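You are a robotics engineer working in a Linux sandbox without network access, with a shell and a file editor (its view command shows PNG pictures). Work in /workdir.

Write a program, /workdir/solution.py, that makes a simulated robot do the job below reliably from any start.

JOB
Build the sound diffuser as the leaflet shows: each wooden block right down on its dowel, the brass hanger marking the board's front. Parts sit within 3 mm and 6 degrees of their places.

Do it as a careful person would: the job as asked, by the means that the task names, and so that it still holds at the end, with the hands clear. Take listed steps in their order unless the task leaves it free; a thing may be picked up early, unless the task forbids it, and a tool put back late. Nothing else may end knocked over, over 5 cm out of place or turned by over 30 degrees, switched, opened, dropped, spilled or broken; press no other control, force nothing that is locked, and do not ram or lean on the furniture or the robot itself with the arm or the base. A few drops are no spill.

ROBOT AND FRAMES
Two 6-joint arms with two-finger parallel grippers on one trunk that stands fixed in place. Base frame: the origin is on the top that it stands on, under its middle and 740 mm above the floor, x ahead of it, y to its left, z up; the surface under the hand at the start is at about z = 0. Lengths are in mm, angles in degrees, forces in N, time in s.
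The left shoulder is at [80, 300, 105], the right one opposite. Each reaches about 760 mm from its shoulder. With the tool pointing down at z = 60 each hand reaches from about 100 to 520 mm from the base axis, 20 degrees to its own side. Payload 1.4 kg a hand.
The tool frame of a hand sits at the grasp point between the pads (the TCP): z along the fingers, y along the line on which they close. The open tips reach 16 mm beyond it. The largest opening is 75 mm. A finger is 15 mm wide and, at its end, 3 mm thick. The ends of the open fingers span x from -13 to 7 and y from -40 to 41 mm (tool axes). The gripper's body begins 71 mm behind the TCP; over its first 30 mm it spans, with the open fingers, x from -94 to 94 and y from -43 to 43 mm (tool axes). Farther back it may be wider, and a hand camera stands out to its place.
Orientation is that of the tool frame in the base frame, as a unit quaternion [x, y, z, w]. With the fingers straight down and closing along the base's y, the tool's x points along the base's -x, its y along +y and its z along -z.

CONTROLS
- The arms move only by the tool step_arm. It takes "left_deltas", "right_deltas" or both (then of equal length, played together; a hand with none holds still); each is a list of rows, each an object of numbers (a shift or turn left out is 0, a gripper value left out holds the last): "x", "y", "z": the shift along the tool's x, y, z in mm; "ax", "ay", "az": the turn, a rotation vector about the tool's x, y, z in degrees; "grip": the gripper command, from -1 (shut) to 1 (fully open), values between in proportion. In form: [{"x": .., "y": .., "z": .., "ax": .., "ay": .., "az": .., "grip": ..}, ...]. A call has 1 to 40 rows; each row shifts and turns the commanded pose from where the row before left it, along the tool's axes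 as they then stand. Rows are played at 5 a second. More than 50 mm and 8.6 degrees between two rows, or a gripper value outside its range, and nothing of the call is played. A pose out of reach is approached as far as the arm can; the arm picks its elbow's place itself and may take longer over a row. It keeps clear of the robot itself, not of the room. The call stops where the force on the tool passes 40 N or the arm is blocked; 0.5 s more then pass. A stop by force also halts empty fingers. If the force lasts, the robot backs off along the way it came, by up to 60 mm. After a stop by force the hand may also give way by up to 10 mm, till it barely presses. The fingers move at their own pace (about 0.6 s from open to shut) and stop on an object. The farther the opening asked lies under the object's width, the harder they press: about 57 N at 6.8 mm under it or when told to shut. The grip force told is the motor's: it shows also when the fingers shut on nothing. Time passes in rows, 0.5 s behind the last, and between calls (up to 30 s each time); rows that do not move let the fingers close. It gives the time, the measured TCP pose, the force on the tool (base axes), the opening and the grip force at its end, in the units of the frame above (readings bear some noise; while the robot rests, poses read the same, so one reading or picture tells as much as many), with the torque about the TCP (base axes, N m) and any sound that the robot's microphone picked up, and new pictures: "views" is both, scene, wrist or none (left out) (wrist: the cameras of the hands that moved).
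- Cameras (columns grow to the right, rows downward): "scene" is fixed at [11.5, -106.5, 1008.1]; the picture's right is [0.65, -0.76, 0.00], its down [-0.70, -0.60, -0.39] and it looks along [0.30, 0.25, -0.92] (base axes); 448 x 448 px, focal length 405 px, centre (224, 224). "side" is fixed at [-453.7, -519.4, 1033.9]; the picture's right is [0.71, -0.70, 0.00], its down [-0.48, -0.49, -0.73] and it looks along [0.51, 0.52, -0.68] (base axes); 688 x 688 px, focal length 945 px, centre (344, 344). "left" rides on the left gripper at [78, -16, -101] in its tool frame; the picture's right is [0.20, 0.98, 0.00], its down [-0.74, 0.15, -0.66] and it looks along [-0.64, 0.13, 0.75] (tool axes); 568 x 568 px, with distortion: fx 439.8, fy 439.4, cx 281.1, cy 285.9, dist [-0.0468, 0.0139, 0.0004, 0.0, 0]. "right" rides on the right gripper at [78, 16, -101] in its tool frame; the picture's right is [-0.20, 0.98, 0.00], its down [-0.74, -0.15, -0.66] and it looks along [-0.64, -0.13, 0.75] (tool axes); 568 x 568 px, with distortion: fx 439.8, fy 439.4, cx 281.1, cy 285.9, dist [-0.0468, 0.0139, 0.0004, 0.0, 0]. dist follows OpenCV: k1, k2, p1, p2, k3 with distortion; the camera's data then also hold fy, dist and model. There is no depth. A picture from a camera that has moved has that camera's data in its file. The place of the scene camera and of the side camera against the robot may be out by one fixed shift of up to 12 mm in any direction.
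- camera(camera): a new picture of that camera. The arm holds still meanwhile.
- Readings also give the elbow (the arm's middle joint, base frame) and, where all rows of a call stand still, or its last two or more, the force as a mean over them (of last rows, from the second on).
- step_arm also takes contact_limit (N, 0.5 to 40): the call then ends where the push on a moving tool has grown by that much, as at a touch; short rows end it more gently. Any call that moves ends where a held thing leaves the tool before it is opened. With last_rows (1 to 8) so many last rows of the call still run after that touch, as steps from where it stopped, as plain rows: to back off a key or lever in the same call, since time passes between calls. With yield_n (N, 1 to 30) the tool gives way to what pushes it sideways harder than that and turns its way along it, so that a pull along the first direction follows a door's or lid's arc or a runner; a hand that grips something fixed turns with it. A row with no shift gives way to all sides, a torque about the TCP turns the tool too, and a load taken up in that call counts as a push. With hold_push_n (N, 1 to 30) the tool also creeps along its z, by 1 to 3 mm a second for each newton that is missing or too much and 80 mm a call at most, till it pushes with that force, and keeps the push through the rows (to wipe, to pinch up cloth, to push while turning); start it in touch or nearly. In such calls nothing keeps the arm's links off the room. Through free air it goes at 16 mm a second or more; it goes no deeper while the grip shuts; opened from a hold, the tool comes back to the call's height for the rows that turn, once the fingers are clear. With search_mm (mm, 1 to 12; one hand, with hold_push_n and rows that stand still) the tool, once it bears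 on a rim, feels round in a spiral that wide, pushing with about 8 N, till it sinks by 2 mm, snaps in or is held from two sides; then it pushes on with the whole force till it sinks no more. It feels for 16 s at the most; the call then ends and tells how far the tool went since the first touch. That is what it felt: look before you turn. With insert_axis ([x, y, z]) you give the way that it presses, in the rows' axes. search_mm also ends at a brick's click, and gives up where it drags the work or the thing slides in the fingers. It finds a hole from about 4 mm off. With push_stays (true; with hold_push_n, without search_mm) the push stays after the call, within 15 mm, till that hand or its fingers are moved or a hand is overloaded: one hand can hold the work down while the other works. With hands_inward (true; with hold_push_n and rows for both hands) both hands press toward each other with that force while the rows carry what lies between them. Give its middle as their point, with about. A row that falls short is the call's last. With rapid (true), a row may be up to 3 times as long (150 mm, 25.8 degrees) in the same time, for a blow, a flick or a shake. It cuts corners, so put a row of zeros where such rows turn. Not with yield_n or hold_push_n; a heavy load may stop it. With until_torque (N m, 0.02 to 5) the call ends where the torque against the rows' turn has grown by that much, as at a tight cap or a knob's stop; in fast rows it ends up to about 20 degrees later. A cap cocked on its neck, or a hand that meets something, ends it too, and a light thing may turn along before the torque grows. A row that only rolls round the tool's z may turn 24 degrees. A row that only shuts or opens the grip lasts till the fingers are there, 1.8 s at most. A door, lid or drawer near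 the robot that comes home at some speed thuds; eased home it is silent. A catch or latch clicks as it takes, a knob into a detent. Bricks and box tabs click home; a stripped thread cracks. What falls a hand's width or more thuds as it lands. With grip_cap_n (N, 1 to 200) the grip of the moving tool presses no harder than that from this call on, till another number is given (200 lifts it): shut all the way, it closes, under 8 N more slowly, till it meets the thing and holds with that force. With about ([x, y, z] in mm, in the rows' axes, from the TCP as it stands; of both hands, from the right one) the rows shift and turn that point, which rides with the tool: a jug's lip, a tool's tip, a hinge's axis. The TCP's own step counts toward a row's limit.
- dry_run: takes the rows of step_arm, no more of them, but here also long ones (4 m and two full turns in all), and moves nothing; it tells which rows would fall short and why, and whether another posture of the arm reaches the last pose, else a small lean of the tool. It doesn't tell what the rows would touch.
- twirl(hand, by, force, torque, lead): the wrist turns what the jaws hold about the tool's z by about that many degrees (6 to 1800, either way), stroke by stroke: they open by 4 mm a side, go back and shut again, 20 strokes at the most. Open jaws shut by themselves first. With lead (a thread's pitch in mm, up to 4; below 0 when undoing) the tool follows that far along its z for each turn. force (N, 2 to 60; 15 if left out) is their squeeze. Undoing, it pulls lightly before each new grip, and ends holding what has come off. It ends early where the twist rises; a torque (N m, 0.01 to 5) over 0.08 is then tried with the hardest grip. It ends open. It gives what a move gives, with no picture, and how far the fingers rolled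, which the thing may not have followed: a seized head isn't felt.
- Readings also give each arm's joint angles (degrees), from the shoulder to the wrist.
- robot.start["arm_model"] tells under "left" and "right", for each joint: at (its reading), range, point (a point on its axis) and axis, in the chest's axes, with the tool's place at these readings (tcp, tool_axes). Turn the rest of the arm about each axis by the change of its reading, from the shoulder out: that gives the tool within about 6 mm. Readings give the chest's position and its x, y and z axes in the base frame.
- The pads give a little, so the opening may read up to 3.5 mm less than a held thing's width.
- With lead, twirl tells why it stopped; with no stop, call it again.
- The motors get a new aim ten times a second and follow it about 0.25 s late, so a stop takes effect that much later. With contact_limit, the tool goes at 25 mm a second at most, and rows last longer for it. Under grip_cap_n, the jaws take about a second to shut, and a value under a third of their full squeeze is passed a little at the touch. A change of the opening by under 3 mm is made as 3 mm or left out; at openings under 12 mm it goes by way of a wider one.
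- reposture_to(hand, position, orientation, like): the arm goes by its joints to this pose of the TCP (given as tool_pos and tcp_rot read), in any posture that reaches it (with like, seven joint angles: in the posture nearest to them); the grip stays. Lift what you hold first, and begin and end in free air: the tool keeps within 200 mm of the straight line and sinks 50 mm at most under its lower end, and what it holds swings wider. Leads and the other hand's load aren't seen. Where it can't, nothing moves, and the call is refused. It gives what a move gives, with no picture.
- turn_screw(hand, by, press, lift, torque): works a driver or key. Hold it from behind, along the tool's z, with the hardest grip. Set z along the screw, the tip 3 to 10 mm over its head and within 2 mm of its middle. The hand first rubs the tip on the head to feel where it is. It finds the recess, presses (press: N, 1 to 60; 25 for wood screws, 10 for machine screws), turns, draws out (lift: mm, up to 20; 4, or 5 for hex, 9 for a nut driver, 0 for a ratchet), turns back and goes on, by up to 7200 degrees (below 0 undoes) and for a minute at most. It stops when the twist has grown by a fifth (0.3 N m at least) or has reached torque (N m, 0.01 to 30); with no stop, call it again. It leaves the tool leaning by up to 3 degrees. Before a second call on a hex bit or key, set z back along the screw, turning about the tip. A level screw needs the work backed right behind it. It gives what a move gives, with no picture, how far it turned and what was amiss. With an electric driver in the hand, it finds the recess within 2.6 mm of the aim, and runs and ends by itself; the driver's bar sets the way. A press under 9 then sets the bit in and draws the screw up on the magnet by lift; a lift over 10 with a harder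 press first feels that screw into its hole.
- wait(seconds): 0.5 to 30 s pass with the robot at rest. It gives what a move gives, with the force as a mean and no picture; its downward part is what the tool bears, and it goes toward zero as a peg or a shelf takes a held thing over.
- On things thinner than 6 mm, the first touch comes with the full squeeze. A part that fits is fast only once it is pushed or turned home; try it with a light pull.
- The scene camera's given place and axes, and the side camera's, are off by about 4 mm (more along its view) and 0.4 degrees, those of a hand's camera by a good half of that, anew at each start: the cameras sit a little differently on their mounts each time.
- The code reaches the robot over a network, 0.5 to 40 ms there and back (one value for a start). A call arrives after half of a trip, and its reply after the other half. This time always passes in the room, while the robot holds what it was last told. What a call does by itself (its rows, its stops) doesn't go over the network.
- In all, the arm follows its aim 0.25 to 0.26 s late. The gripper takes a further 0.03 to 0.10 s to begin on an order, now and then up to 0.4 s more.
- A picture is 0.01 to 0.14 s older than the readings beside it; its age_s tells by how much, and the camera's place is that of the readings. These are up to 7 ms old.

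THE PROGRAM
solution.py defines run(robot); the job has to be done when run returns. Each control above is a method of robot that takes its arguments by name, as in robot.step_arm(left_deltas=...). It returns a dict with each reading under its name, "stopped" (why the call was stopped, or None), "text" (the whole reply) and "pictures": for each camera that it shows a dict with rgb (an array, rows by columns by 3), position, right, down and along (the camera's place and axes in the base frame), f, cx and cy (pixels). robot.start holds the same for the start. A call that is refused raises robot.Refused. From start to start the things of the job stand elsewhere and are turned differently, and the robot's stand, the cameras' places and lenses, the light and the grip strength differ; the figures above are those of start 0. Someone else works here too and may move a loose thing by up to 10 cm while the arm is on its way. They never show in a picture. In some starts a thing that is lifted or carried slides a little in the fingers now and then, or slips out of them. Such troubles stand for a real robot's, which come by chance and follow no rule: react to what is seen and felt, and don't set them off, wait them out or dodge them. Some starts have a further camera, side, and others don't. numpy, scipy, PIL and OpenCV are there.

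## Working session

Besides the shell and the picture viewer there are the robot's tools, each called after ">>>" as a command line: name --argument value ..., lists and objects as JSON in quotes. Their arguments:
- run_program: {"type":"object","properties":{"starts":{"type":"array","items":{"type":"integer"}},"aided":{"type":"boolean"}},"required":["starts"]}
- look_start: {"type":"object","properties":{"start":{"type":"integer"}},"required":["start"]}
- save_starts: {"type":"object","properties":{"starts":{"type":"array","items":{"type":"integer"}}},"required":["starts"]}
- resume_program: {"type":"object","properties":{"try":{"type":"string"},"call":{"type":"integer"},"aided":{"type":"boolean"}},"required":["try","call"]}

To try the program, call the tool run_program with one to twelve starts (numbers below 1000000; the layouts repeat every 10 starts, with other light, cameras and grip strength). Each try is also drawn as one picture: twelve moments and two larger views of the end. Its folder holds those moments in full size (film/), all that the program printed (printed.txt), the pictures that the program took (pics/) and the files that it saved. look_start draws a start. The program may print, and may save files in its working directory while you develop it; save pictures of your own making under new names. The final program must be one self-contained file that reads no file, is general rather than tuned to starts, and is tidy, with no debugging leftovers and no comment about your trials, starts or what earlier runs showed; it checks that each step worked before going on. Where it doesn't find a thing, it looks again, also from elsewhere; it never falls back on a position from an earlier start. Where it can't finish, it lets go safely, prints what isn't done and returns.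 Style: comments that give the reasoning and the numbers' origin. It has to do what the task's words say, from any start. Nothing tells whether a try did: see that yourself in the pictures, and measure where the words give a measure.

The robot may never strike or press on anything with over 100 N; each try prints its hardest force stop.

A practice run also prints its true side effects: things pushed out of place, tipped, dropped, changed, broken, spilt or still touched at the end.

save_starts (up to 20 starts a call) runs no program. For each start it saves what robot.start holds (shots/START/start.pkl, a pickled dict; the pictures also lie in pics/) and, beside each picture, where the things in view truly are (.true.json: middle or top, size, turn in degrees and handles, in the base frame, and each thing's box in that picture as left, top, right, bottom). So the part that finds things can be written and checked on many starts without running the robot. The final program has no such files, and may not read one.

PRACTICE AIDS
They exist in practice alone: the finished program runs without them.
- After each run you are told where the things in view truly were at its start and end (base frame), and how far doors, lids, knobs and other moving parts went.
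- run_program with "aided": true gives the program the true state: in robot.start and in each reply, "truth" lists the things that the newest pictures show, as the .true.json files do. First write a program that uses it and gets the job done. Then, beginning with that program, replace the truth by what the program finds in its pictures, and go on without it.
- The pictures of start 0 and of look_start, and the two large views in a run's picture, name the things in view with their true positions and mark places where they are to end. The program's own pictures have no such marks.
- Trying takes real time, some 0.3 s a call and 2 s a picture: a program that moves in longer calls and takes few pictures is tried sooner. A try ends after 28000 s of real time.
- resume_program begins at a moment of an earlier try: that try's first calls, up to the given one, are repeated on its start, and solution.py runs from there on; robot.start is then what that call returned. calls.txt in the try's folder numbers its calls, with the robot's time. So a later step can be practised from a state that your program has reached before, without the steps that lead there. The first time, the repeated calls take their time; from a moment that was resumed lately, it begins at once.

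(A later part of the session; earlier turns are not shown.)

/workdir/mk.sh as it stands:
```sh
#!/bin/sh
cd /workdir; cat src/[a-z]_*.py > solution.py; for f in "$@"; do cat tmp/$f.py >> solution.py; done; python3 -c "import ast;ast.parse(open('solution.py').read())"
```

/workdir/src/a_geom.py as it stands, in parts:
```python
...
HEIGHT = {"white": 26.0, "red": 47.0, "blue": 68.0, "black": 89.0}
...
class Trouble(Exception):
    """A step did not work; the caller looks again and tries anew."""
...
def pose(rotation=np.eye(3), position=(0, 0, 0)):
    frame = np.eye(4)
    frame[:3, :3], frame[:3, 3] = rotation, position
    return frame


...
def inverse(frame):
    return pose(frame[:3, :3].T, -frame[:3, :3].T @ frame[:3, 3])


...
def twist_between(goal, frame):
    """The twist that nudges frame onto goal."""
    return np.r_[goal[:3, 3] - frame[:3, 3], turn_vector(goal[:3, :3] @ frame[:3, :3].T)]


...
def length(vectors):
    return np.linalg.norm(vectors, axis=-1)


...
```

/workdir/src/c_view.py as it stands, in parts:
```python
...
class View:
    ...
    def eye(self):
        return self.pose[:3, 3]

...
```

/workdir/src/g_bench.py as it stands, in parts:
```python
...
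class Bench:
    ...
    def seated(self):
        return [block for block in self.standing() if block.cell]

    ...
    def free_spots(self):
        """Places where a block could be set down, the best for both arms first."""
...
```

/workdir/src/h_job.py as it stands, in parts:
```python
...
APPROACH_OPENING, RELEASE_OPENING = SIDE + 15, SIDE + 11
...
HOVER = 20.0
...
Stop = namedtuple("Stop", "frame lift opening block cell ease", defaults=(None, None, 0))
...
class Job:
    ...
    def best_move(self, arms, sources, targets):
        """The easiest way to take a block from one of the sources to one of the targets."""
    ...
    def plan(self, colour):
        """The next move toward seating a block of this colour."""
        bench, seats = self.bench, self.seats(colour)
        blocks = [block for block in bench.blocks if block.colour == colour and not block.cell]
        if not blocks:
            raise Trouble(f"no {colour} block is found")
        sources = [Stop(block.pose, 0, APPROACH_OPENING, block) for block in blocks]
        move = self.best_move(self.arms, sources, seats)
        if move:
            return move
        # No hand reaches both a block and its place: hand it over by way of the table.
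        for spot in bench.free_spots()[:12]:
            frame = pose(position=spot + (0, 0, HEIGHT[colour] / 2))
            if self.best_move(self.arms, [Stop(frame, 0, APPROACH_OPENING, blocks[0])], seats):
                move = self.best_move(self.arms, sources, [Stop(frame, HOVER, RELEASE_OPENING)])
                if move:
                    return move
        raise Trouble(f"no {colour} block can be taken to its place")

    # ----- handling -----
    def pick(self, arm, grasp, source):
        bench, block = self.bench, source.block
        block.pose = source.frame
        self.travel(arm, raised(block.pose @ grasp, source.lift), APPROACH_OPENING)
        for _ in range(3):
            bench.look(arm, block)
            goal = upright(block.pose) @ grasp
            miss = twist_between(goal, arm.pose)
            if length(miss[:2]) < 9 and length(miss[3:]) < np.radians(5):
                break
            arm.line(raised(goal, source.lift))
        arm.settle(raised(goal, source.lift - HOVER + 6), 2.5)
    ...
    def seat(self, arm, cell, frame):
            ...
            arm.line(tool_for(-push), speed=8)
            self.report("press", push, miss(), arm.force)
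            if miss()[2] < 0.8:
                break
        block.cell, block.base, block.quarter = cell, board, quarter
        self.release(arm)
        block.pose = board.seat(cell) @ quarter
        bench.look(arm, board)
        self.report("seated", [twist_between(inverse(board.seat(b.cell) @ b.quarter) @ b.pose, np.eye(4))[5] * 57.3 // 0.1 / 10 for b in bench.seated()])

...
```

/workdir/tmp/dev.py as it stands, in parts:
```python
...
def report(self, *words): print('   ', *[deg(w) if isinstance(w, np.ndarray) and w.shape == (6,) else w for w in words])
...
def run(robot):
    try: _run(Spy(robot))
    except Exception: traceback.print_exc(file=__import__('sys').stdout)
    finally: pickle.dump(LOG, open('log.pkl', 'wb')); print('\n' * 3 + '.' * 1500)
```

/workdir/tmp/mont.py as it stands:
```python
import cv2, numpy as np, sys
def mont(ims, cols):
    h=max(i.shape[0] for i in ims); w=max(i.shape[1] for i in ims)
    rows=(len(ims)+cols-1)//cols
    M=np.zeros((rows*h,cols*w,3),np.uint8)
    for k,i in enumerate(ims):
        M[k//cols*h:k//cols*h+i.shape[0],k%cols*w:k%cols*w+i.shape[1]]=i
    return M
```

View /workdir/runs/007_start1/film.png

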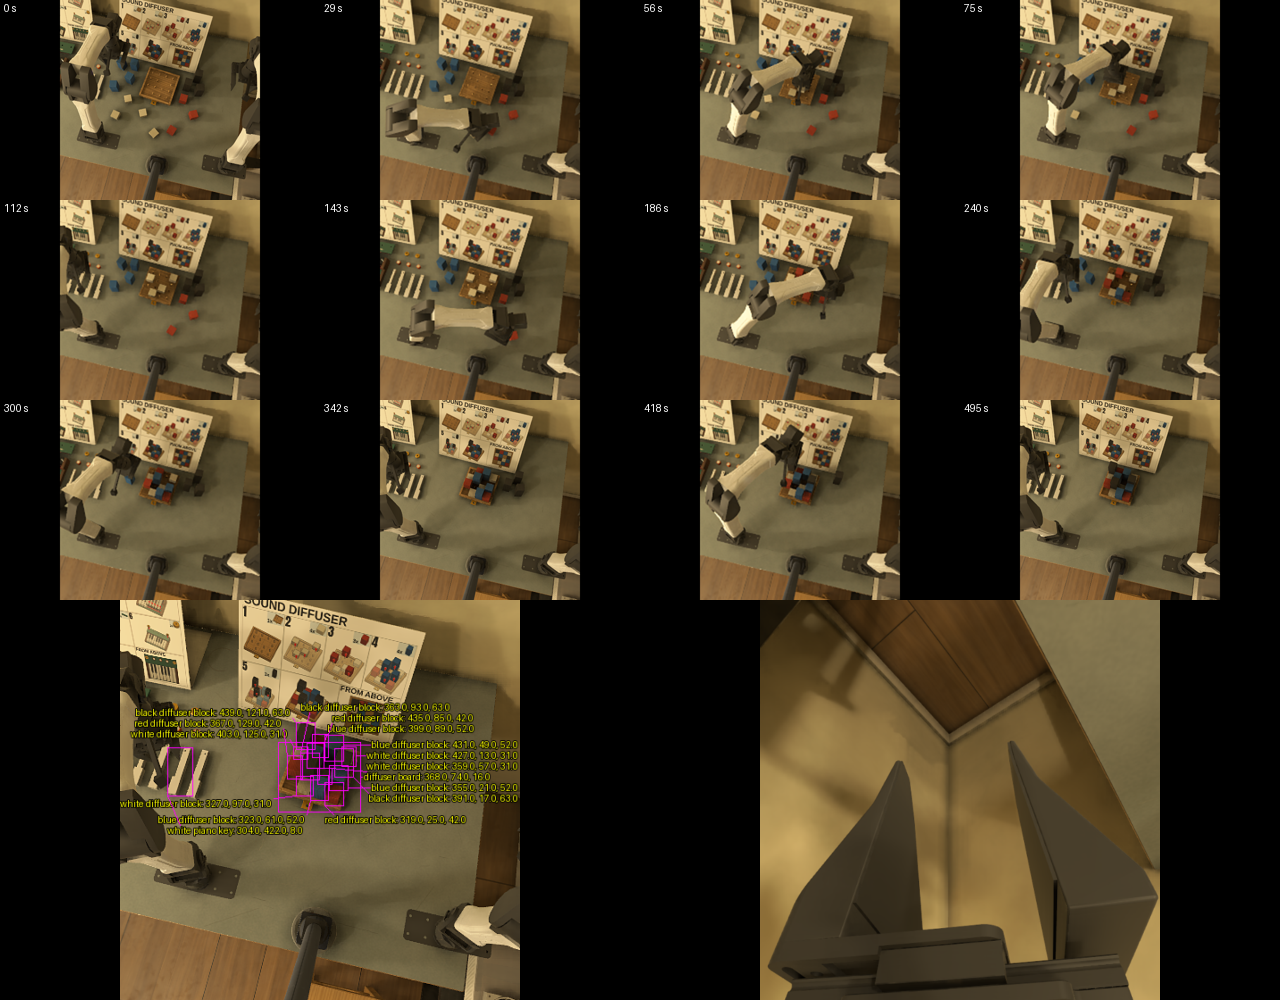

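```bash
cd /workdir/runs; ls 007_start1 | grep -v look; for d in 007*; do echo == $d; grep -c TROUBLE $d/printed.txt; grep -A0 -B6 TROUBLE $d/printed.txt | cut -c1-200; grep -E "^    (white|red|blue|black)" $d/printed.txt | cut -c1-90; done
```

```text
calls.txt
film
film.png
log.pkl
pics
printed.txt
solution.py
== 007_start1
3
  #74 t119.9 r n9 [312.9  79.2 136.2] F [2.9 1.8 0.7] w 75.0 0.0   
  #75 look board 0.85 jump [ 0.5  0.1 -0.9 -0.5  0.2  0.1] cpu 0.4
  #76 t124.2 r n16 [371.8  24.5 142.7] F [-1.5 -1.9 -1.1] w 75.0 0.0   
  #77 look board 0.84 jump [-1.5  1.8  1.1 -0.1 -0.3  0.1] cpu 0.3
  #78 t127.7 r n13 [ 254.9 -114.5   86.4] F [0.2 0.3 1.6] w 50.0 0.1   
  #79 look red 0.13 jump [0. 0. 0. 0. 0. 0.] cpu 1.0
TROUBLE it is not where it was
--
  #242 look black 0.83 jump [-1.1 -0.  -0.4  0.   0.  -0. ] cpu 0.4
  #243 t330.9 r n2 [452.7 -99.2 118.2] F [3.2 1.5 2.4] w 50.0 0.2   
  #244 t331.7 r n1 [ 450.6 -100.7  114.2] F [1.5 1.3 1.1] w 50.0 0.1   
  #245 t333.5 r n3 [ 449.5 -100.1   83.5] F [1.4 0.8 1.6] w 50.0 0.0 {'contact_limit': 18.0}  
  #246 t335.0 r n1 [ 450.1 -100.4   83.1] F [-0.6 -0.7  0.2] w 34.4 51.5   
  #247 t337.0 r n9 [443.8 -89.8 185.5] F [-0.9 -0.4  0.5] w 0.0 35.7  stopped in row 5 (right hand): the held thing left the tool; the comma {'stopped in row 5 (right hand)': 'the held thing left the 
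TROUBLE the block slipped out of the fingers
--
  #281 look black 0.79 jump [ 0.6  0.6 -0.5  0.2  0.1 -0. ] cpu 0.6
  #282 t384.2 l n2 [398.9 -55.8 109. ] F [ 1.2 -0.1  1.3] w 50.2 0.0   
  #283 t385.7 l n2 [397.  -54.6  79.8] F [ 0.2  0.8 -0.3] w 50.2 0.0 {'contact_limit': 18.0}  
  #284 t386.4 l n1 [397.3 -54.4  83.8] F [-0.1  0.4 -3.4] w 50.2 0.0   
  #285 t387.9 l n1 [397.1 -54.5  83.5] F [ 0.8 -1.3 -0.9] w 34.2 51.3   
  #286 t389.7 l n12 [398.8 -53.6 177.3] F [ 0.7 -0.5  0.5] w 0.0 36.9  stopped in row 4 (left hand): the held thing left the tool; the comman {'stopped in row 4 (left hand)': 'the held thing left the 
TROUBLE the block slipped out of the fingers
    white left 24.6 [-4.1  0.  13.3] [136.   50.5] (3, 1)
    white left 24.6 [-4.1  0.  13.3] [221.7 125.2] (2, 2)
    white left 24.6 [-4.1  0.  13.3] [276.2 213.6] (1, 0)
    white left 17.1 [-5.1  0.  13.7] [182.9 253.5] (0, 3)
    red right 32.9 [-4.1  0.  13.8] [ 261.5 -116.7] (3, 3)
    red left 32.7 [-4.1  0.  13.8] [165.2 -29.3] (3, 3)
    red left 30.7 [-5.1  0.  24.2] [ 161.8 -132.3] (0, 1)
    red left 30.5 [-5.1  0.  24.2] [331.1 -53.9] (2, 0)
    blue left 32.2 [-5.1  0.  24.7] [455.9 223.8] (3, 2)
    blue left 30.7 [-5.1  0.  34.7] [319.8 294.8] (1, 1)
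    blue left 22.1 [-5.1  0.  34.7] [447.9 290.8] (2, 3)
    blue left 21.3 [-6.   0.  34.8] [378.3 228.8] (0, 2)
    black right 25.0 [-6.8  0.  35.1] [ 456.2 -102.8] (1, 3)
    black right 25.1 [-6.8  0.  35.1] [ 385.1 -122.2] (1, 3)
    black left 25.0 [-6.8  0.  45.1] [399.8 -60.3] (0, 0)
    black left 25.0 [-6.8  0.  45.1] [394.5 -60.8] (0, 0)
    black right 33.7 [-5.1  0.  25.2] [ 447.9 -105.2] None
    black left 28.5 [-5.1  0.  45.2] [211.6   0.1] (2, 1)
== 007_start2
0
    white left 24.6 [-4.1  0.  13.3] [152.4  70.2] (2, 2)
    white left 24.2 [-4.1  0.  13.3] [251.7 240.4] (1, 0)
    white left 23.5 [-4.1  0.  13.3] [169.9 204.4] (3, 1)
    white left 17.4 [-4.1  0.  13.3] [306.7 229.9] (0, 3)
    red left 32.8 [-4.1  0.  13.8] [144.1  -0.4] (3, 3)
    red left 30.7 [-5.1  0.  24.2] [311.4 -27.5] (0, 1)
    red left 29.2 [-5.1  0.  24.2] [ 288.1 -111.6] (2, 0)
    blue left 32.4 [-4.1  0.  24.3] [432.8 327.8] (3, 2)
    blue left 30.7 [-5.1  0.  34.7] [322.9 282.9] (1, 1)
    blue left 23.1 [-5.1  0.  34.7] [388. 244.] (2, 3)
    blue left 21.4 [-6.   0.  34.8] [451.  246.3] (0, 2)
    black left 26.9 [-6.   0.  35.3] [365.5 -57.4] (1, 3)
    black right 34.7 [-4.1  0.  24.8] [ 375.2 -155.4] None
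    black left 29.3 [-5.1  0.  45.2] [211.1   0.4] (2, 1)
    black right 33.7 [-5.1  0.  25.2] [428.7 -93.7] None
    black left 28.5 [-6.   0.  45.3] [211.3   0.7] (0, 0)
== 007_start3
1
  #257 look black 0.86 jump [-0.1 -0.1 -0.7 -0.   0.1 -0. ] cpu 0.4
  #258 t342.9 l n1 [454.8  23.2 110.5] F [-0.6  0.3  1.8] w 50.2 0.1   
  #259 t344.4 l n2 [454.2  21.8  86.4] F [-1.2  0.9 -0.1] w 50.2 0.1 {'contact_limit': 18.0}  
  #260 t345.1 l n1 [454.4  22.3  89.4] F [ 7.8 -5.1  2.3] w 50.2 0.0   
  #261 t346.6 l n1 [453.9  21.4  88.7] F [ 0.4 -0.3  0.1] w 34.1 51.5   
  #262 t348.4 l n10 [455.6  21.2 179. ] F [ 0.6  0.  -0.1] w 0.0 39.4  stopped in row 4 (left hand): the held thing left the tool; the comman {'stopped in row 4 (left hand)': 'the held thing left the 
TROUBLE the block slipped out of the fingers
    white left 24.6 [-4.1  0.  13.3] [261.4 231.2] (2, 2)
    white left 24.6 [-4.1  0.  13.3] [203.3 222.7] (1, 0)
    white left 24.0 [-4.1  0.  13.3] [156.1  -5.8] (3, 1)
    white left 22.4 [-4.1  0.  13.3] [110.3 153.3] (0, 3)
    red left 32.7 [-4.1  0.  13.8] [157.6 -74.7] (3, 3)
    red left 31.6 [-4.1  0.  23.8] [299.7 -54.9] (0, 1)
    red right 21.6 [-6.   0.  24.3] [ 306.9 -163.9] (2, 0)
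    blue left 33.2 [-4.1  0.  24.3] [324.8 312.8] (3, 2)
    blue left 30.7 [-5.1  0.  34.7] [424.6 304.6] (1, 1)
    blue left 24.7 [-4.1  0.  14.3] [439.3 209.4] (2, 3)
    blue left 22.8 [-5.1  0.  34.7] [384.9 209.2] (0, 2)
    black left 29.0 [-6.   0.  35.3] [375.8 -38.8] (1, 3)
    black left 27.7 [-6.   0.  45.3] [455.1  17.5] (0, 0)
    black left 28.3 [-6.   0.  45.3] [451.4  17.7] (0, 0)
    black right 17.9 [-6.8  0.  45.1] [ 380.8 -153.6] (2, 1)
== 007_start4
1
  #124 t174.9 l n2 [337.9 145.9  86.3] F [-0.4  0.  -2.7] w 46.0 0.1   
  #125 look board 0.77 jump [ 0.4  0.1  0.  -0.  -0.  -0. ] cpu 0.4
    seated [np.float64(-0.5), np.float64(0.0), np.float64(0.4), np.float64(0.3), np.float64(-0.1), np.float64(0.6), np.float64(0.5)]
    blue left 33.2 [-4.1  0.  24.3] [412.2 289.4] (3, 2)
  #126 t180.6 l n14 [416.7 293.4 109.9] F [ 0.8 -0.4  1.5] w 50.0 0.0   
  #127 look blue 0.23 jump [0. 0. 0. 0. 0. 0.] cpu 1.5
TROUBLE it is not where it was
    white left 24.6 [-4.1  0.  13.3] [210.9 -39.1] (3, 1)
    white left 24.6 [-4.1  0.  13.3] [222.7 210.5] (2, 2)
    white left 24.5 [-4.1  0.  13.3] [276.5 221.7] (1, 0)
    white left 21.2 [-4.1  0.  13.3] [231.4 305.4] (0, 3)
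    red left 32.7 [-4.1  0.  13.8] [145.3 -73.9] (3, 3)
    red left 31.5 [-4.1  0.  23.8] [307.1 -51.9] (0, 1)
    red left 30.7 [-5.1  0.  24.2] [ 267.8 -125. ] (2, 0)
    blue left 33.2 [-4.1  0.  24.3] [412.2 289.4] (3, 2)
    blue left 33.2 [-4.1  0.  24.3] [461.6 302.9] (3, 2)
    blue left 30.8 [-4.1  0.  34.3] [308.6 295.8] (1, 1)
    blue left 24.9 [-4.1  0.  14.3] [398.5 227.1] (2, 3)
    blue left 22.4 [-5.1  0.  34.7] [453.6 231. ] (0, 2)
    black left 29.0 [-6.   0.  35.3] [377.9 -54.2] (1, 3)
    black left 20.2 [-6.8  0.  45.1] [448.1 -31.2] (0, 0)
    black right 34.7 [-4.1  0.  24.8] [ 390.  -138.5] None
    black left 30.2 [-5.1  0.  45.2] [191.8 -21.7] (2, 1)
```

```bash
cd /workdir/tmp; cat > t15.py <<'E'
from lib import *
for d in sys.argv[1:]:
    L=pickle.load(open(d+'/log.pkl','rb'))
    for n,(name,kw,r) in enumerate(L):
        if r.get('stopped'):
            print(d,n,r['stopped'],[ (k,v) for k,v in r.items() if 'sound' in k or 'heard' in k or 'micro' in k])
            print(r['text'][:700].split('left_')[0])
            rows=kw.get('left_deltas') or kw.get('right_deltas')
            print([round(float(np.linalg.norm([q.get(a,0) for a in 'xyz']))) for q in rows])
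E
python3 t15.py ../runs/007*; grep -h "load" ../runs/007*/printed.txt | cut -c1-140 | awk 'NR%1==0' | head -90
```

```text
../runs/007_start1 247 stopped in row 5 (right hand): the held thing left the tool; the commanded pose is now the measured one []
time: 337.0

[12, 23, 35, 33, 35, 35, 35, 23, 9]
../runs/007_start1 286 stopped in row 4 (left hand): the held thing left the tool; the commanded pose is now the measured one []
time: 389.7

[11, 22, 33, 30, 26, 33, 33, 33, 33, 33, 16, 11]
../runs/007_start3 262 stopped in row 4 (left hand): the held thing left the tool; the commanded pose is now the measured one []
time: 348.4

[12, 24, 35, 35, 27, 36, 36, 36, 19, 12]
  #16 look board 0.81 jump [-0.8 -0.3  0.1  0.1  0.1 -0.1] cpu 0.3 load 31 0.82 [-2.4  0.1 13.1 -0.1  8.9 -0.3]
  #30 look board 0.81 jump [-0.5 -0.8 -0.8 -0.   0.2 -0.2] cpu 0.6 load 31 0.79 [-2.7 -0.1 12.1  0.   8.5 -0.2]
  #46 look board 0.86 jump [ 1.3  2.2 -0.   0.2 -0.1  0.2] cpu 0.4 load 31 0.94 [-2.6  0.1 14.  -0.2  9.2 -0.1]
  #61 look board 0.86 jump [ 0.   0.4 -0.3  0.1  0.1  0. ] cpu 0.4 load 31 0.95 [-0.7 -0.  14.1  0.5 16.6  0.1]
  #91 look board 0.83 jump [-0.8 -0.7  0.2  0.   0.1 -0.2] cpu 0.4 load 36 0.96 [-2.2  0.3 12.9 -0.   8.5 -0.2]
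  #106 look board 0.81 jump [-0.6 -0.3 -0.   0.   0.1 -0.1] cpu 0.4 load 43 0.92 [ 3.3  0.2 25.2  0.1 17.  -0.3]
  #123 look board 0.75 jump [-0.9 -0.3  0.5 -0.1 -0.   0.1] cpu 0.7 load 41 0.96 [ 2.3  0.3 25.4 -0.1 16.8  0.3]
  #132 look board 0.73 jump [ 0.5  0.2 -0.1 -0.  -0.   0. ] cpu 0.6 load 41 0.92 [ 2.1  0.3 25.7 -0.1 16.9  0.2]
  #147 look board 0.85 jump [ 0.2  0.6 -0.   0.  -0.   0.1] cpu 0.7 load 44 0.97 [ 1.3  0.1 23.8 -0.  16.4 -0.3]
  #151 look board 0.83 jump [-0.3 -0.1  0.1 -0.1  0.1 -0. ] cpu 0.6 load 44 0.97 [ 1.4  0.1 23.8 -0.  16.4 -0.3]
  #166 look board 0.83 jump [ 0.2  0.6 -0.1  0.2  0.   0. ] cpu 0.5 load 52 0.88 [ 4.1 -0.1 36.   0.5 16.7 -0.1]
  #171 look board 0.83 jump [-0.6 -0.9  0.2 -0.1  0.  -0.1] cpu 0.6 load 52 0.92 [ 4.  -0.2 36.1  0.6 16.7 -0.1]
  #180 look board 0.82 jump [ 0.2  0.3 -0.1  0.1 -0.1 -0. ] cpu 0.6 load 66 0.84 [ 4.1 -0.3 36.   0.6 16.6 -0.4]
  #195 look board 0.86 jump [ 0.8  0.7 -0.1 -0.  -0.1  0.1] cpu 0.7 load 52 0.92 [ 5.7  0.3 33.3  0.2 16.5  0. ]
  #200 look board 0.82 jump [-0.9 -1.1 -0.3  0.   0.1 -0.1] cpu 0.6 load 52 0.92 [ 5.7  0.2 33.3  0.3 16.4 -0. ]
  #209 look board 0.83 jump [-0.1 -0.  -0.1  0.   0.1 -0. ] cpu 0.5 load 32 0.92 [ 5.9  0.1 33.2  0.3 16.6 -0.1]
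  #221 look board 0.82 jump [ 0.3  0.9  0.1  0.1 -0.   0. ] cpu 0.5 load 52 0.96 [ 8.6  0.3 34.8  0.  24.6 -0.1]
  #225 look board 0.83 jump [-0.4 -0.1 -0.3  0.   0.   0. ] cpu 0.4 load 52 0.96 [ 8.7  0.3 34.7  0.  24.7  0. ]
  #233 look board 0.82 jump [ 0.1 -0.1  0.1  0.   0.  -0. ] cpu 0.4 load 51 0.96 [ 8.7  0.2 34.7  0.1 24.6  0. ]
  #258 look board 0.74 jump [-0.4 -0.6 -0.2 -0.2  0.1 -0.1] cpu 0.4 load 56 0.91 [13.1 -0.4 32.8  0.3 32.8 -0. ]
  #264 look board 0.69 jump [ 0.3  0.8 -0.5 -0.   0.1  0.1] cpu 0.5 load 33 0.67 [13.4 -0.3 33.8  0.2 33.6  0. ]
  #272 look board 0.69 jump [-0.2 -0.2  0.6  0.  -0.1 -0. ] cpu 0.4 load 33 0.88 [15.1  0.  34.6  0.1 32.7  0.2]
  #298 look board 0.59 jump [-0.3 -0.5  0.5 -0.1 -0.1  0. ] cpu 1.6 load 59 0.93 [16.4  0.5 41.1 -0.3 32.1  0.1]
  #304 look board 0.80 jump [-0.4 -0.5 -0.2 -0.   0.  -0. ] cpu 0.5 load 59 0.94 [16.3  0.5 41.2 -0.3 32.2  0.2]
  #313 look board 0.71 jump [ 0.5  0.9  0.   0.  -0.   0.1] cpu 0.5 load 42 0.94 [16.4  0.5 41.2 -0.2 32.2  0.2]
  #330 look board 0.72 jump [ 1.1  1.2  0.7  0.  -0.1 -0. ] cpu 0.7 load 52 0.95 [ 2.7 -0.1 26.2 -0.1 15.8  0.2]
  #345 look board 0.78 jump [-0.8 -1.2  0.7 -0.1  0.  -0.1] cpu 0.5 load 61 0.81 [ 8.  -0.1 42.4  0.2 16.6 -0.1]
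  #351 look board 0.78 jump [ 0.3  0.9  0.4  0.1 -0.1  0.1] cpu 0.5 load 59 0.89 [ 8.1 -0.  42.2 -0.  16.6 -0.2]
  #360 look board 0.72 jump [-0.1 -0.7 -0.6 -0.   0.  -0.1] cpu 0.6 load 51 0.91 [ 8.9 -0.2 41.4  0.3 16.9 -0.2]
  #16 look board 0.82 jump [-0.8 -0.8 -0.8 -0.1  0.1 -0. ] cpu 0.4 load 38 0.85 [-2.1  0.4 13.2  0.4  9.   0.2]
  #31 look board 0.85 jump [ 0.   2.  -0.8  0.2  0.   0.2] cpu 0.3 load 34 0.89 [-2.2  0.1 12.5 -0.   9.3 -0.2]
  #45 look board 0.80 jump [-0.9 -0.8 -0.  -0.   0.1 -0.1] cpu 0.4 load 40 0.85 [-2.   0.4 13.6  0.1  9.2  0.1]
  #61 look board 0.83 jump [ 0.6  1.1 -1.   0.1  0.1  0.1] cpu 0.3 load 37 0.84 [-1.7  0.2 13.6 -0.   9.6  0.2]
  #79 look board 0.81 jump [-0.3 -0.4  0.   0.   0.  -0.1] cpu 0.3 load 48 0.76 [-2.3  0.4 13.8  0.3  8.4  0.1]
  #84 look board 0.76 jump [ 0.3  0.5 -0.4 -0.   0.1  0.1] cpu 0.4 load 53 0.70 [-2.2  0.6 13.5  0.3  8.3 -0.1]
  #97 look board 0.80 jump [-0.4 -0.8 -0.  -0.1  0.  -0. ] cpu 0.5 load 53 0.79 [ 1.7  0.5 23.8  0.1 16.8  0.1]
  #112 look board 0.74 jump [-0.6 -0.8  0.8 -0.1  0.  -0.1] cpu 0.5 load 42 0.87 [ 2.3  0.4 23.2 -0.4 16.6 -0.2]
  #123 look board 0.72 jump [ 0.4  1.  -0.5  0.  -0.   0.2] cpu 0.5 load 58 0.81 [ 2.3  0.6 23.3 -0.3 16.6  0. ]
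  #138 look board 0.81 jump [ 0.4  0.5 -0.2 -0.1 -0.   0.1] cpu 0.6 load 65 0.67 [-0.3  0.2 23.7  0.7  8.5  0.4]
  #142 look board 0.81 jump [-0.2  0.   0.1 -0.   0.  -0.1] cpu 0.4 load 66 0.68 [-0.4  0.3 23.9  0.7  8.6  0.1]
  #157 look board 0.79 jump [ 0.5  0.7 -0.2  0.  -0.   0.1] cpu 0.7 load 53 0.86 [ 6.2  0.4 34.  -0.2 16.5  0.4]
  #167 look board 0.80 jump [-0.6 -0.8 -0.1 -0.1  0.1 -0.1] cpu 0.7 load 70 0.73 [ 6.1  0.5 34.2 -0.1 16.5  0.4]
  #180 look board 0.81 jump [ 0.6  0.7  0.1  0.2 -0.1  0. ] cpu 0.6 load 74 0.72 [ 5.1  0.5 36.4  0.  16.9 -0.2]
  #185 look board 0.78 jump [-0.9 -1.1 -0.3 -0.1  0.1 -0.1] cpu 0.4 load 72 0.74 [ 4.7  0.5 36.8 -0.1 16.7 -0.3]
  #194 look board 0.79 jump [ 0.1  0.1  0.2  0.1 -0.  -0.1] cpu 0.6 load 41 0.85 [ 4.8  0.4 36.8 -0.  16.9 -0.2]
  #207 look board 0.76 jump [ 0.6  0.7  0.1  0.1 -0.   0.1] cpu 0.5 load 53 0.86 [ 9.3  0.4 35.7 -0.3 24.9 -0.2]
  #214 look board 0.79 jump [-0.5  0.  -0.5  0.   0.   0. ] cpu 0.6 load 53 0.90 [ 9.5  0.5 35.5 -0.3 24.9 -0.2]
  #223 look board 0.72 jump [-0.1 -1.1  0.9 -0.1 -0.1 -0.1] cpu 0.6 load 50 0.87 [ 9.4  0.5 35.5 -0.3 24.8 -0.2]
  #239 look board 0.71 jump [-0.5 -0.8 -0.  -0.   0.  -0.1] cpu 0.4 load 55 0.91 [ 8.3  0.8 32.5 -0.5 24.6  0.2]
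  #244 look board 0.72 jump [ 0.7  1.   0.1  0.1 -0.   0.1] cpu 0.6 load 39 0.95 [ 8.8  0.8 32.  -0.8 24.8  0.2]
  #267 look board 0.78 jump [ 0.7  1.5  0.6  0.1 -0.   0. ] cpu 0.4 load 53 0.95 [ 0.9 -0.5 24.6 -0.   8.9  0. ]
  #280 look board 0.72 jump [-0.6 -0.9  0.6 -0.1  0.1 -0.1] cpu 0.4 load 63 0.75 [ 8.8  0.1 43.3 -0.3 15.8 -0.1]
  #286 look board 0.70 jump [ 0.3  0.7 -0.2  0.   0.   0.1] cpu 0.5 load 60 0.84 [ 8.4  0.4 43.4 -0.4 16.4 -0. ]
  #292 look board 0.71 jump [-0.6 -1.7 -0.1 -0.1  0.  -0.2] cpu 0.5 load 62 0.86 [ 8.2  0.6 44.1 -0.6 16.6 -0.1]
  #308 look board 0.78 jump [-0.4  0.3 -0.2  0.1  0.1  0.1] cpu 0.6 load 52 0.96 [ 3.4 -0.5 24.  -0.3 16.7  0.2]
  #321 look board 0.79 jump [-0.3 -0.9 -0.2 -0.1  0.1 -0.1] cpu 0.5 load 62 0.96 [10.8  0.7 43.2 -0.3 24.4  0. ]
  #330 look board 0.68 jump [ 0.2  0.6  0.3  0.  -0.1  0. ] cpu 0.5 load 86 0.83 [10.6  0.8 43.5 -0.2 24.5  0.1]
  #16 look board 0.82 jump [ 0.2  0.3 -0.9 -0.   0.1  0. ] cpu 0.3 load 31 0.83 [-2.2  0.2 12.9  0.3  8.6  0.2]
  #30 look board 0.85 jump [-0.2  0.6 -0.4  0.2  0.1  0.1] cpu 0.4 load 33 0.95 [-1.1  0.  12.8 -0.1  9.5 -0.2]
  #44 look board 0.81 jump [-0.8 -0.9  0.2  0.   0.1 -0.1] cpu 0.3 load 31 0.86 [-2.2  0.2 11.8  0.1  8.8 -0.5]
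  #59 look board 0.84 jump [-0.3  0.4 -0.6  0.   0.1  0.1] cpu 0.4 load 31 0.94 [-1.9  0.  13.   0.1  9.1 -0.1]
  #76 look board 0.81 jump [ 0.3  0.6  0.2  0.  -0.1 -0. ] cpu 0.4 load 34 0.93 [-2.6  0.3 11.1  0.   9.  -0.2]
  #93 look board 0.80 jump [-0.8 -1.  -0.2 -0.1  0.1 -0.1] cpu 0.4 load 43 0.85 [-0.3  0.2 25.5  0.1  8.3 -0.3]
  #118 look board 0.69 jump [ 1.8 -1.  -0.9 -0.2  0.  -0.1] cpu 0.6 load 42 0.86 [ 5.8 -0.6 23.4 -0.1 23.8 -0.5]
  #128 look board 0.67 jump [-1.1  0.6  0.5  0.1  0.   0.1] cpu 0.5 load 43 0.87 [ 5.8 -0.7 23.5 -0.1 23.7 -0.5]
  #144 look board 0.83 jump [ 0.4  0.6 -0.3 -0.  -0.1  0.1] cpu 0.7 load 46 0.90 [-0.9  0.1 22.8 -0.2  8.3  0.1]
  #148 look board 0.82 jump [-0.6 -0.3 -0.2 -0.   0.1 -0.1] cpu 0.7 load 46 0.94 [-1.   0.2 22.8 -0.3  8.3 -0. ]
  #163 look board 0.81 jump [-0.6  0.2  0.1  0.   0.1 -0. ] cpu 0.6 load 51 0.84 [ 4.6 -0.1 33.2  0.4 16.7  0.1]
  #169 look board 0.79 jump [ 0.1 -0.3  0.4  0.  -0.1 -0. ] cpu 0.6 load 51 0.86 [ 4.5 -0.1 33.3  0.5 16.6  0. ]
  #184 look board 0.79 jump [ 0.6  0.3  0.3  0.  -0.1  0. ] cpu 0.6 load 41 0.90 [-2.1  0.4 14.3 -0.   8.6 -0.5]
  #192 look board 0.79 jump [ 0.3  0.5 -0.3  0.1 -0.   0. ] cpu 0.5 load 30 0.93 [-2.2  0.3 14.3 -0.1  8.5 -0.6]
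  #208 look board 0.84 jump [ 0.3  0.4 -0.4  0.   0.   0. ] cpu 0.5 load 52 0.96 [ 3.5  0.4 34.4 -0.3 16.8 -0. ]
  #215 look board 0.77 jump [-0.  -0.   0.5 -0.  -0.   0. ] cpu 0.7 load 52 0.92 [ 3.6  0.4 34.3 -0.5 16.7 -0.1]
  #222 look board 0.76 jump [-0.2  0.2  0.3  0.1 -0.   0. ] cpu 0.4 load 52 0.86 [ 3.5  0.4 34.4 -0.3 16.7 -0.2]
  #238 look board 0.76 jump [-0.5 -0.8  0.3 -0.   0.  -0. ] cpu 0.5 load 55 0.91 [ 7.9  0.1 33.8  0.2 24.6 -0. ]
  #245 look board 0.75 jump [ 0.5  1.2  0.2  0.2 -0.1  0.1] cpu 0.6 load 38 0.91 [ 8.4  0.2 33.5  0.1 24.8 -0.1]
  #275 look board 0.86 jump [-0.3 -0.9  0.2 -0.1  0.  -0.1] cpu 0.3 load 62 0.66 [13.1  0.1 42.1  0.1 25.6  0.3]
  #280 look board 0.76 jump [-0.1  0.2  0.2  0.  -0.   0. ] cpu 0.5 load 63 0.62 [14.8  0.1 43.3  0.1 28.2  0.3]
  #287 look board 0.65 jump [ 0.5  0.7  0.3  0.1 -0.1  0.1] cpu 0.3 load 54 0.71 [13.6  0.1 42.7  0.2 26.1  0.2]
  #306 look board 0.80 jump [ 0.2 -0.7 -0.4 -0.1 -0.1 -0.1] cpu 0.5 load 59 0.84 [15.7 -0.3 39.9 -0.6 32.3 -0.1]
  #314 look board 0.77 jump [ 0.2  0.3  0.6  0.1 -0.   0. ] cpu 0.6 load 59 0.83 [15.7 -0.4 39.8 -0.4 32.1 -0.2]
  #321 look board 0.79 jump [-0.5  0.6  0.1  0.   0.1  0.1] cpu 0.6 load 48 0.88 [15.2 -0.4 39.2 -0.3 30.7 -0.3]
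  #16 look board 0.80 jump [ 0.4 -0.9  0.2 -0.1  0.  -0. ] cpu 0.3 load 31 0.95 [-2.1  0.1 13.   0.1  9.1 -0.2]
  #31 look board 0.86 jump [-0.3  1.7 -0.3  0.1 -0.   0.2] cpu 0.3 load 31 0.97 [-2.   0.  12.4 -0.   8.7 -0. ]
  #50 look board 0.86 jump [-0.   0.4 -0.1  0.  -0.   0.1] cpu 0.4 load 31 0.96 [-2.9  0.1 12.3 -0.1  9.1 -0.1]
  #65 look board 0.85 jump [-0.3  1.  -0.4  0.   0.1  0.2] cpu 0.4 load 32 0.96 [-2.  -0.  13.2  0.3  8.6  0.3]
  #81 look board 0.84 jump [-1.2 -0.9  0.2  0.1  0.  -0.2] cpu 0.4 load 37 0.68 [-1.   0.2 13.6 -0.1  9.9 -0.1]
  #98 look board 0.81 jump [-0.5 -0.8 -0.5 -0.1  0.1 -0. ] cpu 0.4 load 41 0.95 [-1.2  0.3 24.3 -0.   8.9  0.1]
  #115 look board 0.79 jump [-1.2 -1.1  0.4 -0.1  0.1 -0.1] cpu 0.4 load 43 0.92 [ 3.9  0.  25.8 -0.1 17.   0.1]
  #138 look board 0.85 jump [ 0.8  1.   0.2  0.1 -0.2  0.1] cpu 0.6 load 46 0.95 [-1.   0.  25.7  0.2  8.6 -0.2]
```

```bash
cd /workdir; python3 - <<'E'
s=open('src/h_job.py').read()
a=s.index("        # No hand reaches both a block"); b=s.index("    # ----- handling")
s=s[:a]+'''        # No hand reaches both a block and its place: hand it over by way of the table.
        spots = bench.free_spots()[:12]
        for spot in spots:
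            frame = pose(position=spot + (0, 0, HEIGHT[colour] / 2))
            if self.best_move(self.arms, [Stop(frame, 0, APPROACH_OPENING, blocks[0])], seats):
                move = self.best_move(self.arms, sources, [Stop(frame, HOVER, RELEASE_OPENING)])
                if move:
                    return move
        # The blocks are hemmed in: move the nearest neighbour out of the way.
        def gap(other):
            return min(length(other.pose[:2, 3] - block.pose[:2, 3]) for block in blocks)
        others = [other for other in bench.blocks if not other.cell and other not in blocks and gap(other) < 130]
        for other in sorted(others, key=gap):
            for spot in spots:
                frame = pose(position=spot + (0, 0, other.height / 2))
                move = self.best_move(self.arms, [Stop(other.pose, 0, APPROACH_OPENING, other)], [Stop(frame, HOVER, RELEASE_OPENING)])
                if move:
                    return move
        raise Trouble(f"no {colour} block can be taken to its place")

'''+s[b:]
s=s.replace('''self.report("seated", [twist_between(inverse(board.seat(b.cell) @ b.quarter) @ b.pose, np.eye(4))[5] * 57.3 // 0.1 / 10 for b in bench.seated()])''','''self.report("seated", np.array([twist_between(inverse(board.seat(b.cell) @ b.quarter) @ b.pose, np.eye(4))[5] * 57.3 for b in bench.seated()] + [0] * (len(bench.seated()) == 6)))''')
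open('src/h_job.py','w').write(s)
s=open('tmp/dev.py').read()
s=s.replace("print('\\n' * 3 + '.' * 1500)","print(' ' * 3000 + 'end')")
open('tmp/dev.py','w').write(s)
E
cd tmp; (python3 t14.py 6 7 & python3 t14.py 8 9; wait)
```

```text
8 14 18s wR8/16(13,10) wL8/16(13,10) wL16/16(13,9) wL8/36(15,15)>[150.  20.] wL8/16(13,7) rR8/26(15,14) rR16/26(14,14) rR16/16(15,15) bL8/26(15,15) bR16/36(15,13) bL24/16(15,13) bL16/16(15,7) kR16/26(15,12) kR24/26(15,10) kR32/36(15,15)>[150. -40.] kL24/36(15,13)
6 14 23s wR8/16(13,10) wL8/16(13,10) wL8/16(13,9) wL8/16(13,7) rR8/26(15,14) rR16/26(15,14) rR8/36(15,15)>[150. -40.] rR16/16(15,14) bL8/26(15,15) bL16/26(15,14) bL24/16(15,13) bL16/16(15,8) kL16/26(15,13) kR24/26(15,14) kL32/16(15,15)
```

```bash
cd /workdir; ./mk.sh dev
```

```text
(no output)
```

>>> run_program --starts '[0,5,6,7,8,9,10,11,12,13,14,15]' --aided true

```text
start 0: the program ran to its end; ended at 473 s after 356 calls; force stops 0; side effects: none; picture: runs/008_start0/film.png
truly, at the start (base frame, mm): diffuser board middle [327.0, 102.0, 16.0], turned -92.0 degrees; white diffuser block middle [221.0, 234.0, 13.0], turned -77.0 degrees; white diffuser block middle [321.0, -105.0, 13.0], turned -80.0 degrees; white diffuser block middle [146.0, 224.0, 13.0], turned -73.0 degrees; red diffuser block middle [159.0, -12.0, 24.0], turned -94.0 degrees; white diffuser block middle [315.0, 224.0, 13.0], turned -93.0 degrees; red diffuser block middle [312.0, -30.0, 24.0], turned -108.0 degrees; blue diffuser block middle [299.0, 285.0, 34.0], turned -76.0 degrees; red diffuser block middle [181.0, -68.0, 24.0], turned -93.0 degrees; blue diffuser block middle [385.0, 221.0, 34.0], turned -90.0 degrees; black diffuser block middle [376.0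, -47.0, 45.0], turned -111.0 degrees; blue diffuser block middle [412.0, 322.0, 34.0], turned -63.0 degrees; black diffuser block middle [387.0, -121.0, 45.0], turned -110.0 degrees; blue diffuser block middle [448.0, 246.0, 34.0], turned -81.0 degrees; black diffuser block middle [455.0, -70.0, 45.0], turned -78.0 degrees; orange knob middle [415.0, 410.0, 9.0], turned -180.0 degrees
truly, at the end (base frame, mm): diffuser board middle [327.0, 102.0, 16.0], turned -92.0 degrees; white diffuser block middle [319.0, 84.0, 31.0], turned 178.0 degrees; white diffuser block middle [284.0, 122.0, 31.0], turned -92.0 degrees; white diffuser block middle [358.0, 156.0, 31.0], turned 178.0 degrees; red diffuser block middle [393.0, 118.0, 42.0], turned 88.0 degrees; white diffuser block middle [390.0, 45.0, 31.0], turned 88.0 degrees; red diffuser block middle [321.0, 157.0, 42.0], turned -92.0 degrees; blue diffuser block middle [317.0, 48.0, 52.0], turned -92.0 degrees; red diffuser block middle [281.0, 49.0, 42.0], turned -92.0 degrees; blue diffuser block middle [391.0, 82.0, 52.0], turned -92.0 degrees; black diffuser block middle [353.0, 47.0, 63.0], turned -92.0 degrees; blue diffuser block middle [282.0, 85.0, 52.0], turned 178.0 degrees; black diffuser block middle [320.0, 120.0, 63.0], turned -2.0 degrees; blue diffuser block middle [357.0, 119.0, 52.0], turned -92.0 degrees; black diffuser block middle [394.0, 154.0, 63.0], turned -92.0 degrees; white piano key middle [304.0, 422.0, 8.0], turned -89.0 degrees
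                                                                                                                                                                                                                                                                                                                                                                                                                                                                                                                                                                                                                                                                                                                                                                                                                                                                                                                                                                                                                                                                                                                                                                                                                                                                                                                                                                                                                                                                                                                                                                                                                                                                                                                                                                                                                                                                                                                                                                                                                                                                                                                                                                                                                                                                                                                                                                                                                                                                                                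                                                                                                end

start 5: the program ran to its end; ended at 89 s after 33 calls; force stops 0; side effects: none; picture: runs/008_start5/film.png
truly, at the start (base frame, mm): diffuser board middle [363.0, 38.0, 16.0], turned -90.0 degrees; white diffuser block middle [203.0, 132.0, 13.0], turned -123.0 degrees; white diffuser block middle [241.0, -108.0, 13.0], turned -94.0 degrees; white diffuser block middle [197.0, 225.0, 13.0], turned -64.0 degrees; red diffuser block middle [134.0, -48.0, 24.0], turned -57.0 degrees; white diffuser block middle [303.0, 178.0, 13.0], turned -91.0 degrees; red diffuser block middle [221.0, 8.0, 24.0], turned 31.0 degrees; blue diffuser block middle [300.0, 234.0, 34.0], turned -82.0 degrees; red diffuser block middle [320.0, -103.0, 24.0], turned -66.0 degrees; blue diffuser block middle [373.0, 170.0, 34.0], turned -88.0 degrees; black diffuser block middle [384.0, -98.0, 45.0], turned -78.0 degrees; blue diffuser block middle [408.0, 264.0, 34.0], turned -121.0 degrees; black diffuser block middle [381.0, -208.0, 45.0], turned -71.0 degrees; blue diffuser block middle [462.0, 204.0, 34.0], turned -87.0 degrees; black diffuser block middle [452.0, -138.0, 45.0], turned -84.0 degrees; orange knob middle [415.0, 360.0, 9.0], turned -180.0 degrees
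truly, at the end (base frame, mm): diffuser board middle [363.0, 38.0, 16.0], turned -90.0 degrees; white diffuser block middle [203.0, 132.0, 13.0], turned -123.0 degrees; white diffuser block middle [241.0, -108.0, 13.0], turned -94.0 degrees; white diffuser block middle [197.0, 225.0, 13.0], turned -64.0 degrees; red diffuser block middle [134.0, -48.0, 24.0], turned -57.0 degrees; white diffuser block middle [303.0, 178.0, 13.0], turned -91.0 degrees; red diffuser block middle [221.0, 8.0, 24.0], turned 31.0 degrees; blue diffuser block middle [372.0, 223.0, 34.0], turned -82.0 degrees; red diffuser block middle [320.0, -103.0, 24.0], turned -66.0 degrees; blue diffuser block middle [373.0, 170.0, 34.0], turned -88.0 degrees; black diffuser block middle [384.0, -98.0, 45.0], turned -78.0 degrees; blue diffuser block middle [408.0, 264.0, 34.0], turned -121.0 degrees; black diffuser block middle [381.0, -208.0, 45.0], turned -71.0 degrees; blue diffuser block middle [462.0, 204.0, 34.0], turned -87.0 degrees; black diffuser block middle [452.0, -138.0, 45.0], turned -84.0 degrees; white piano key middle [304.0, 372.0, 8.0], turned -89.0 degrees
                                                                                                                                                                                                                                                                                                                                                                                                                                                                                                                                                                                                                                                                                                                                                                                                                                                                                                                                                                                                                                                                                                                                                                                                                                                                                 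                                                                                                                                                                                                                                                                                                                                                                                                                                                                                                                                                                                                                                                                                                                                                                                                                                                                                                                                                                                                                                                                                                                                                                                                                                                                                                               end

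start 6: the program ran to its end; ended at 69 s after 27 calls; force stops 0; side effects: none; picture: runs/008_start6/film.png
truly, at the start (base frame, mm): diffuser board middle [288.0, 48.0, 16.0], turned -86.0 degrees; white diffuser block middle [140.0, 154.0, 13.0], turned -79.0 degrees; white diffuser block middle [129.0, -23.0, 13.0], turned -113.0 degrees; white diffuser block middle [192.0, 237.0, 13.0], turned -92.0 degrees; red diffuser block middle [96.0, -83.0, 24.0], turned -83.0 degrees; white diffuser block middle [207.0, 180.0, 13.0], turned -114.0 degrees; red diffuser block middle [252.0, -105.0, 24.0], turned -67.0 degrees; blue diffuser block middle [279.0, 250.0, 34.0], turned -71.0 degrees; red diffuser block middle [344.0, -160.0, 24.0], turned -93.0 degrees; blue diffuser block middle [329.0, 187.0, 34.0], turned -93.0 degrees; black diffuser block middle [343.0, -100.0, 45.0], turned -33.0 degrees; blue diffuser block middle [344.0, 271.0, 34.0], turned -105.0 degrees; black diffuser block middle [406.0, -168.0, 45.0], turned -79.0 degrees; blue diffuser block middle [426.0, 86.0, 34.0], turned -80.0 degrees; black diffuser block middle [412.0, -80.0, 45.0], turned -73.0 degrees; orange knob middle [365.0, 360.0, 9.0], turned -180.0 degrees
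truly, at the end (base frame, mm): diffuser board middle [288.0, 48.0, 16.0], turned -86.0 degrees; white diffuser block middle [140.0, 154.0, 13.0], turned -79.0 degrees; white diffuser block middle [129.0, -23.0, 13.0], turned -113.0 degrees; white diffuser block middle [192.0, 237.0, 13.0], turned -92.0 degrees; red diffuser block middle [96.0, -83.0, 24.0], turned -83.0 degrees; white diffuser block middle [207.0, 180.0, 13.0], turned -114.0 degrees; red diffuser block middle [252.0, -105.0, 24.0], turned -67.0 degrees; blue diffuser block middle [279.0, 250.0, 34.0], turned -71.0 degrees; red diffuser block middle [344.0, -160.0, 24.0], turned -93.0 degrees; blue diffuser block middle [329.0, 187.0, 34.0], turned -93.0 degrees; black diffuser block middle [343.0, -100.0, 45.0], turned -33.0 degrees; blue diffuser block middle [344.0, 271.0, 34.0], turned -105.0 degrees; black diffuser block middle [406.0, -168.0, 45.0], turned -79.0 degrees; blue diffuser block middle [426.0, 86.0, 34.0], turned -80.0 degrees; black diffuser block middle [412.0, -80.0, 45.0], turned -73.0 degrees; white piano key middle [259.0, 423.0, 8.0], turned -90.0 degrees
                                                                                                                                                                                                                                                                                                                                                                                                                                                                                                                                                                                                                                                                                                                                                                                                                                                                                                                                                                                                                                                                                                                                                                                                                                                                               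                                                                                                                                                                                                                                                                                                                                                                                                                                                                                                                                                                                                                                                                                                                                                                                                                                                                                                                                                                                                                                                                                                                                                                                                                                                                                                                 end

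start 7: the program ran to its end; ended at 429 s after 354 calls; force stops 0; side effects: none; picture: runs/008_start7/film.png
truly, at the start (base frame, mm): diffuser board middle [379.0, 83.0, 16.0], turned -96.0 degrees; white diffuser block middle [210.0, 231.0, 13.0], turned -107.0 degrees; white diffuser block middle [312.0, -107.0, 13.0], turned -92.0 degrees; white diffuser block middle [157.0, 164.0, 13.0], turned -63.0 degrees; red diffuser block middle [126.0, -37.0, 24.0], turned -54.0 degrees; white diffuser block middle [234.0, 96.0, 13.0], turned -96.0 degrees; red diffuser block middle [311.0, -41.0, 24.0], turned -90.0 degrees; blue diffuser block middle [310.0, 313.0, 34.0], turned -85.0 degrees; red diffuser block middle [329.0, -166.0, 24.0], turned -127.0 degrees; blue diffuser block middle [369.0, 222.0, 34.0], turned -81.0 degrees; black diffuser block middle [383.0, -54.0, 45.0], turned -91.0 degrees; blue diffuser block middle [411.0, 306.0, 34.0], turned -88.0 degrees; black diffuser block middle [423.0, -145.0, 45.0], turned -74.0 degrees; blue diffuser block middle [479.0, 250.0, 34.0], turned -77.0 degrees; black diffuser block middle [466.0, -59.0, 45.0], turned -103.0 degrees; orange knob middle [415.0, 410.0, 9.0], turned -180.0 degrees
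truly, at the end (base frame, mm): diffuser board middle [379.0, 83.0, 16.0], turned -96.0 degrees; white diffuser block middle [414.0, 134.0, 31.0], turned -95.0 degrees; white diffuser block middle [439.0, 22.0, 31.0], turned -95.0 degrees; white diffuser block middle [337.0, 105.0, 31.0], turned -95.0 degrees; red diffuser block middle [331.0, 32.0, 42.0], turned -95.0 degrees; white diffuser block middle [370.0, 65.0, 31.0], turned 175.0 degrees; red diffuser block middle [377.0, 138.0, 42.0], turned -96.0 degrees; blue diffuser block middle [410.0, 98.0, 52.0], turned -96.0 degrees; red diffuser block middle [446.0, 95.0, 42.0], turned -96.0 degrees; blue diffuser block middle [367.0, 30.0, 52.0], turned -96.0 degrees; black diffuser block middle [450.0, 131.0, 63.0], turned -96.0 degrees; blue diffuser block middle [334.0, 69.0, 52.0], turned 175.0 degrees; black diffuser block middle [403.0, 26.0, 63.0], turned -96.0 degrees; blue diffuser block middle [442.0, 58.0, 52.0], turned -95.0 degrees; black diffuser block middle [374.0, 102.0, 63.0], turned 174.0 degrees; white piano key middle [304.0, 422.0, 8.0], turned -89.0 degrees
                                                                                                                                                                                                                                                                                                                                                                                                                                                                                                                                                                                                                                                                                                                                                                                                                                                                                                                                                                                                                                                                                                                                                                                                                                                                                             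                                                                                                                                                                                                                                                                                                                                                                                                                                                                                                                                                                                                                                                                                                                                                                                                                                                                                                                                                                                                                                                                                                                                                                                                                                                                                                   end

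start 8: the program ran to its end; ended at 185 s after 155 calls; force stops 0; side effects: diffuser red is still touched; picture: runs/008_start8/film.png
truly, at the start (base frame, mm): diffuser board middle [296.0, 41.0, 16.0], turned -86.0 degrees; white diffuser block middle [200.0, 180.0, 13.0], turned -103.0 degrees; white diffuser block middle [249.0, -120.0, 13.0], turned -81.0 degrees; white diffuser block middle [265.0, 188.0, 13.0], turned -80.0 degrees; red diffuser block middle [126.0, -76.0, 24.0], turned -113.0 degrees; white diffuser block middle [371.0, 176.0, 13.0], turned 109.0 degrees; red diffuser block middle [319.0, -105.0, 24.0], turned -20.0 degrees; blue diffuser block middle [323.0, 236.0, 34.0], turned -104.0 degrees; red diffuser block middle [367.0, -184.0, 24.0], turned -58.0 degrees; blue diffuser block middle [464.0, 97.0, 34.0], turned -95.0 degrees; black diffuser block middle [389.0, -105.0, 45.0], turned -106.0 degrees; blue diffuser block middle [414.0, 247.0, 34.0], turned -97.0 degrees; black diffuser block middle [449.0, -163.0, 45.0], turned -115.0 degrees; blue diffuser block middle [438.0, 171.0, 34.0], turned 111.0 degrees; black diffuser block middle [488.0, -37.0, 45.0], turned -108.0 degrees; orange knob middle [415.0, 360.0, 9.0], turned -180.0 degrees
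truly, at the end (base frame, mm): diffuser board middle [297.0, 41.0, 16.0], turned -86.0 degrees; white diffuser block middle [321.0, 97.0, 31.0], turned -86.0 degrees; white diffuser block middle [291.0, 22.0, 31.0], turned -86.0 degrees; white diffuser block middle [252.0, 56.0, 31.0], turned -86.0 degrees; red diffuser block middle [261.0, -19.0, 56.0], turned 5.0 degrees; white diffuser block middle [365.0, -9.0, 31.0], turned 94.0 degrees; red diffuser block middle [319.0, -105.0, 24.0], turned -20.0 degrees; blue diffuser block middle [323.0, 236.0, 34.0], turned -104.0 degrees; red diffuser block middle [367.0, -184.0, 24.0], turned -58.0 degrees; blue diffuser block middle [464.0, 97.0, 34.0], turned -95.0 degrees; black diffuser block middle [389.0, -105.0, 45.0], turned -106.0 degrees; blue diffuser block middle [414.0, 247.0, 34.0], turned -97.0 degrees; black diffuser block middle [449.0, -163.0, 45.0], turned -115.0 degrees; blue diffuser block middle [141.0, 32.0, 34.0], turned -90.0 degrees; black diffuser block middle [488.0, -37.0, 45.0], turned -108.0 degrees; white piano key middle [307.0, 321.0, 8.0], turned -91.0 degrees
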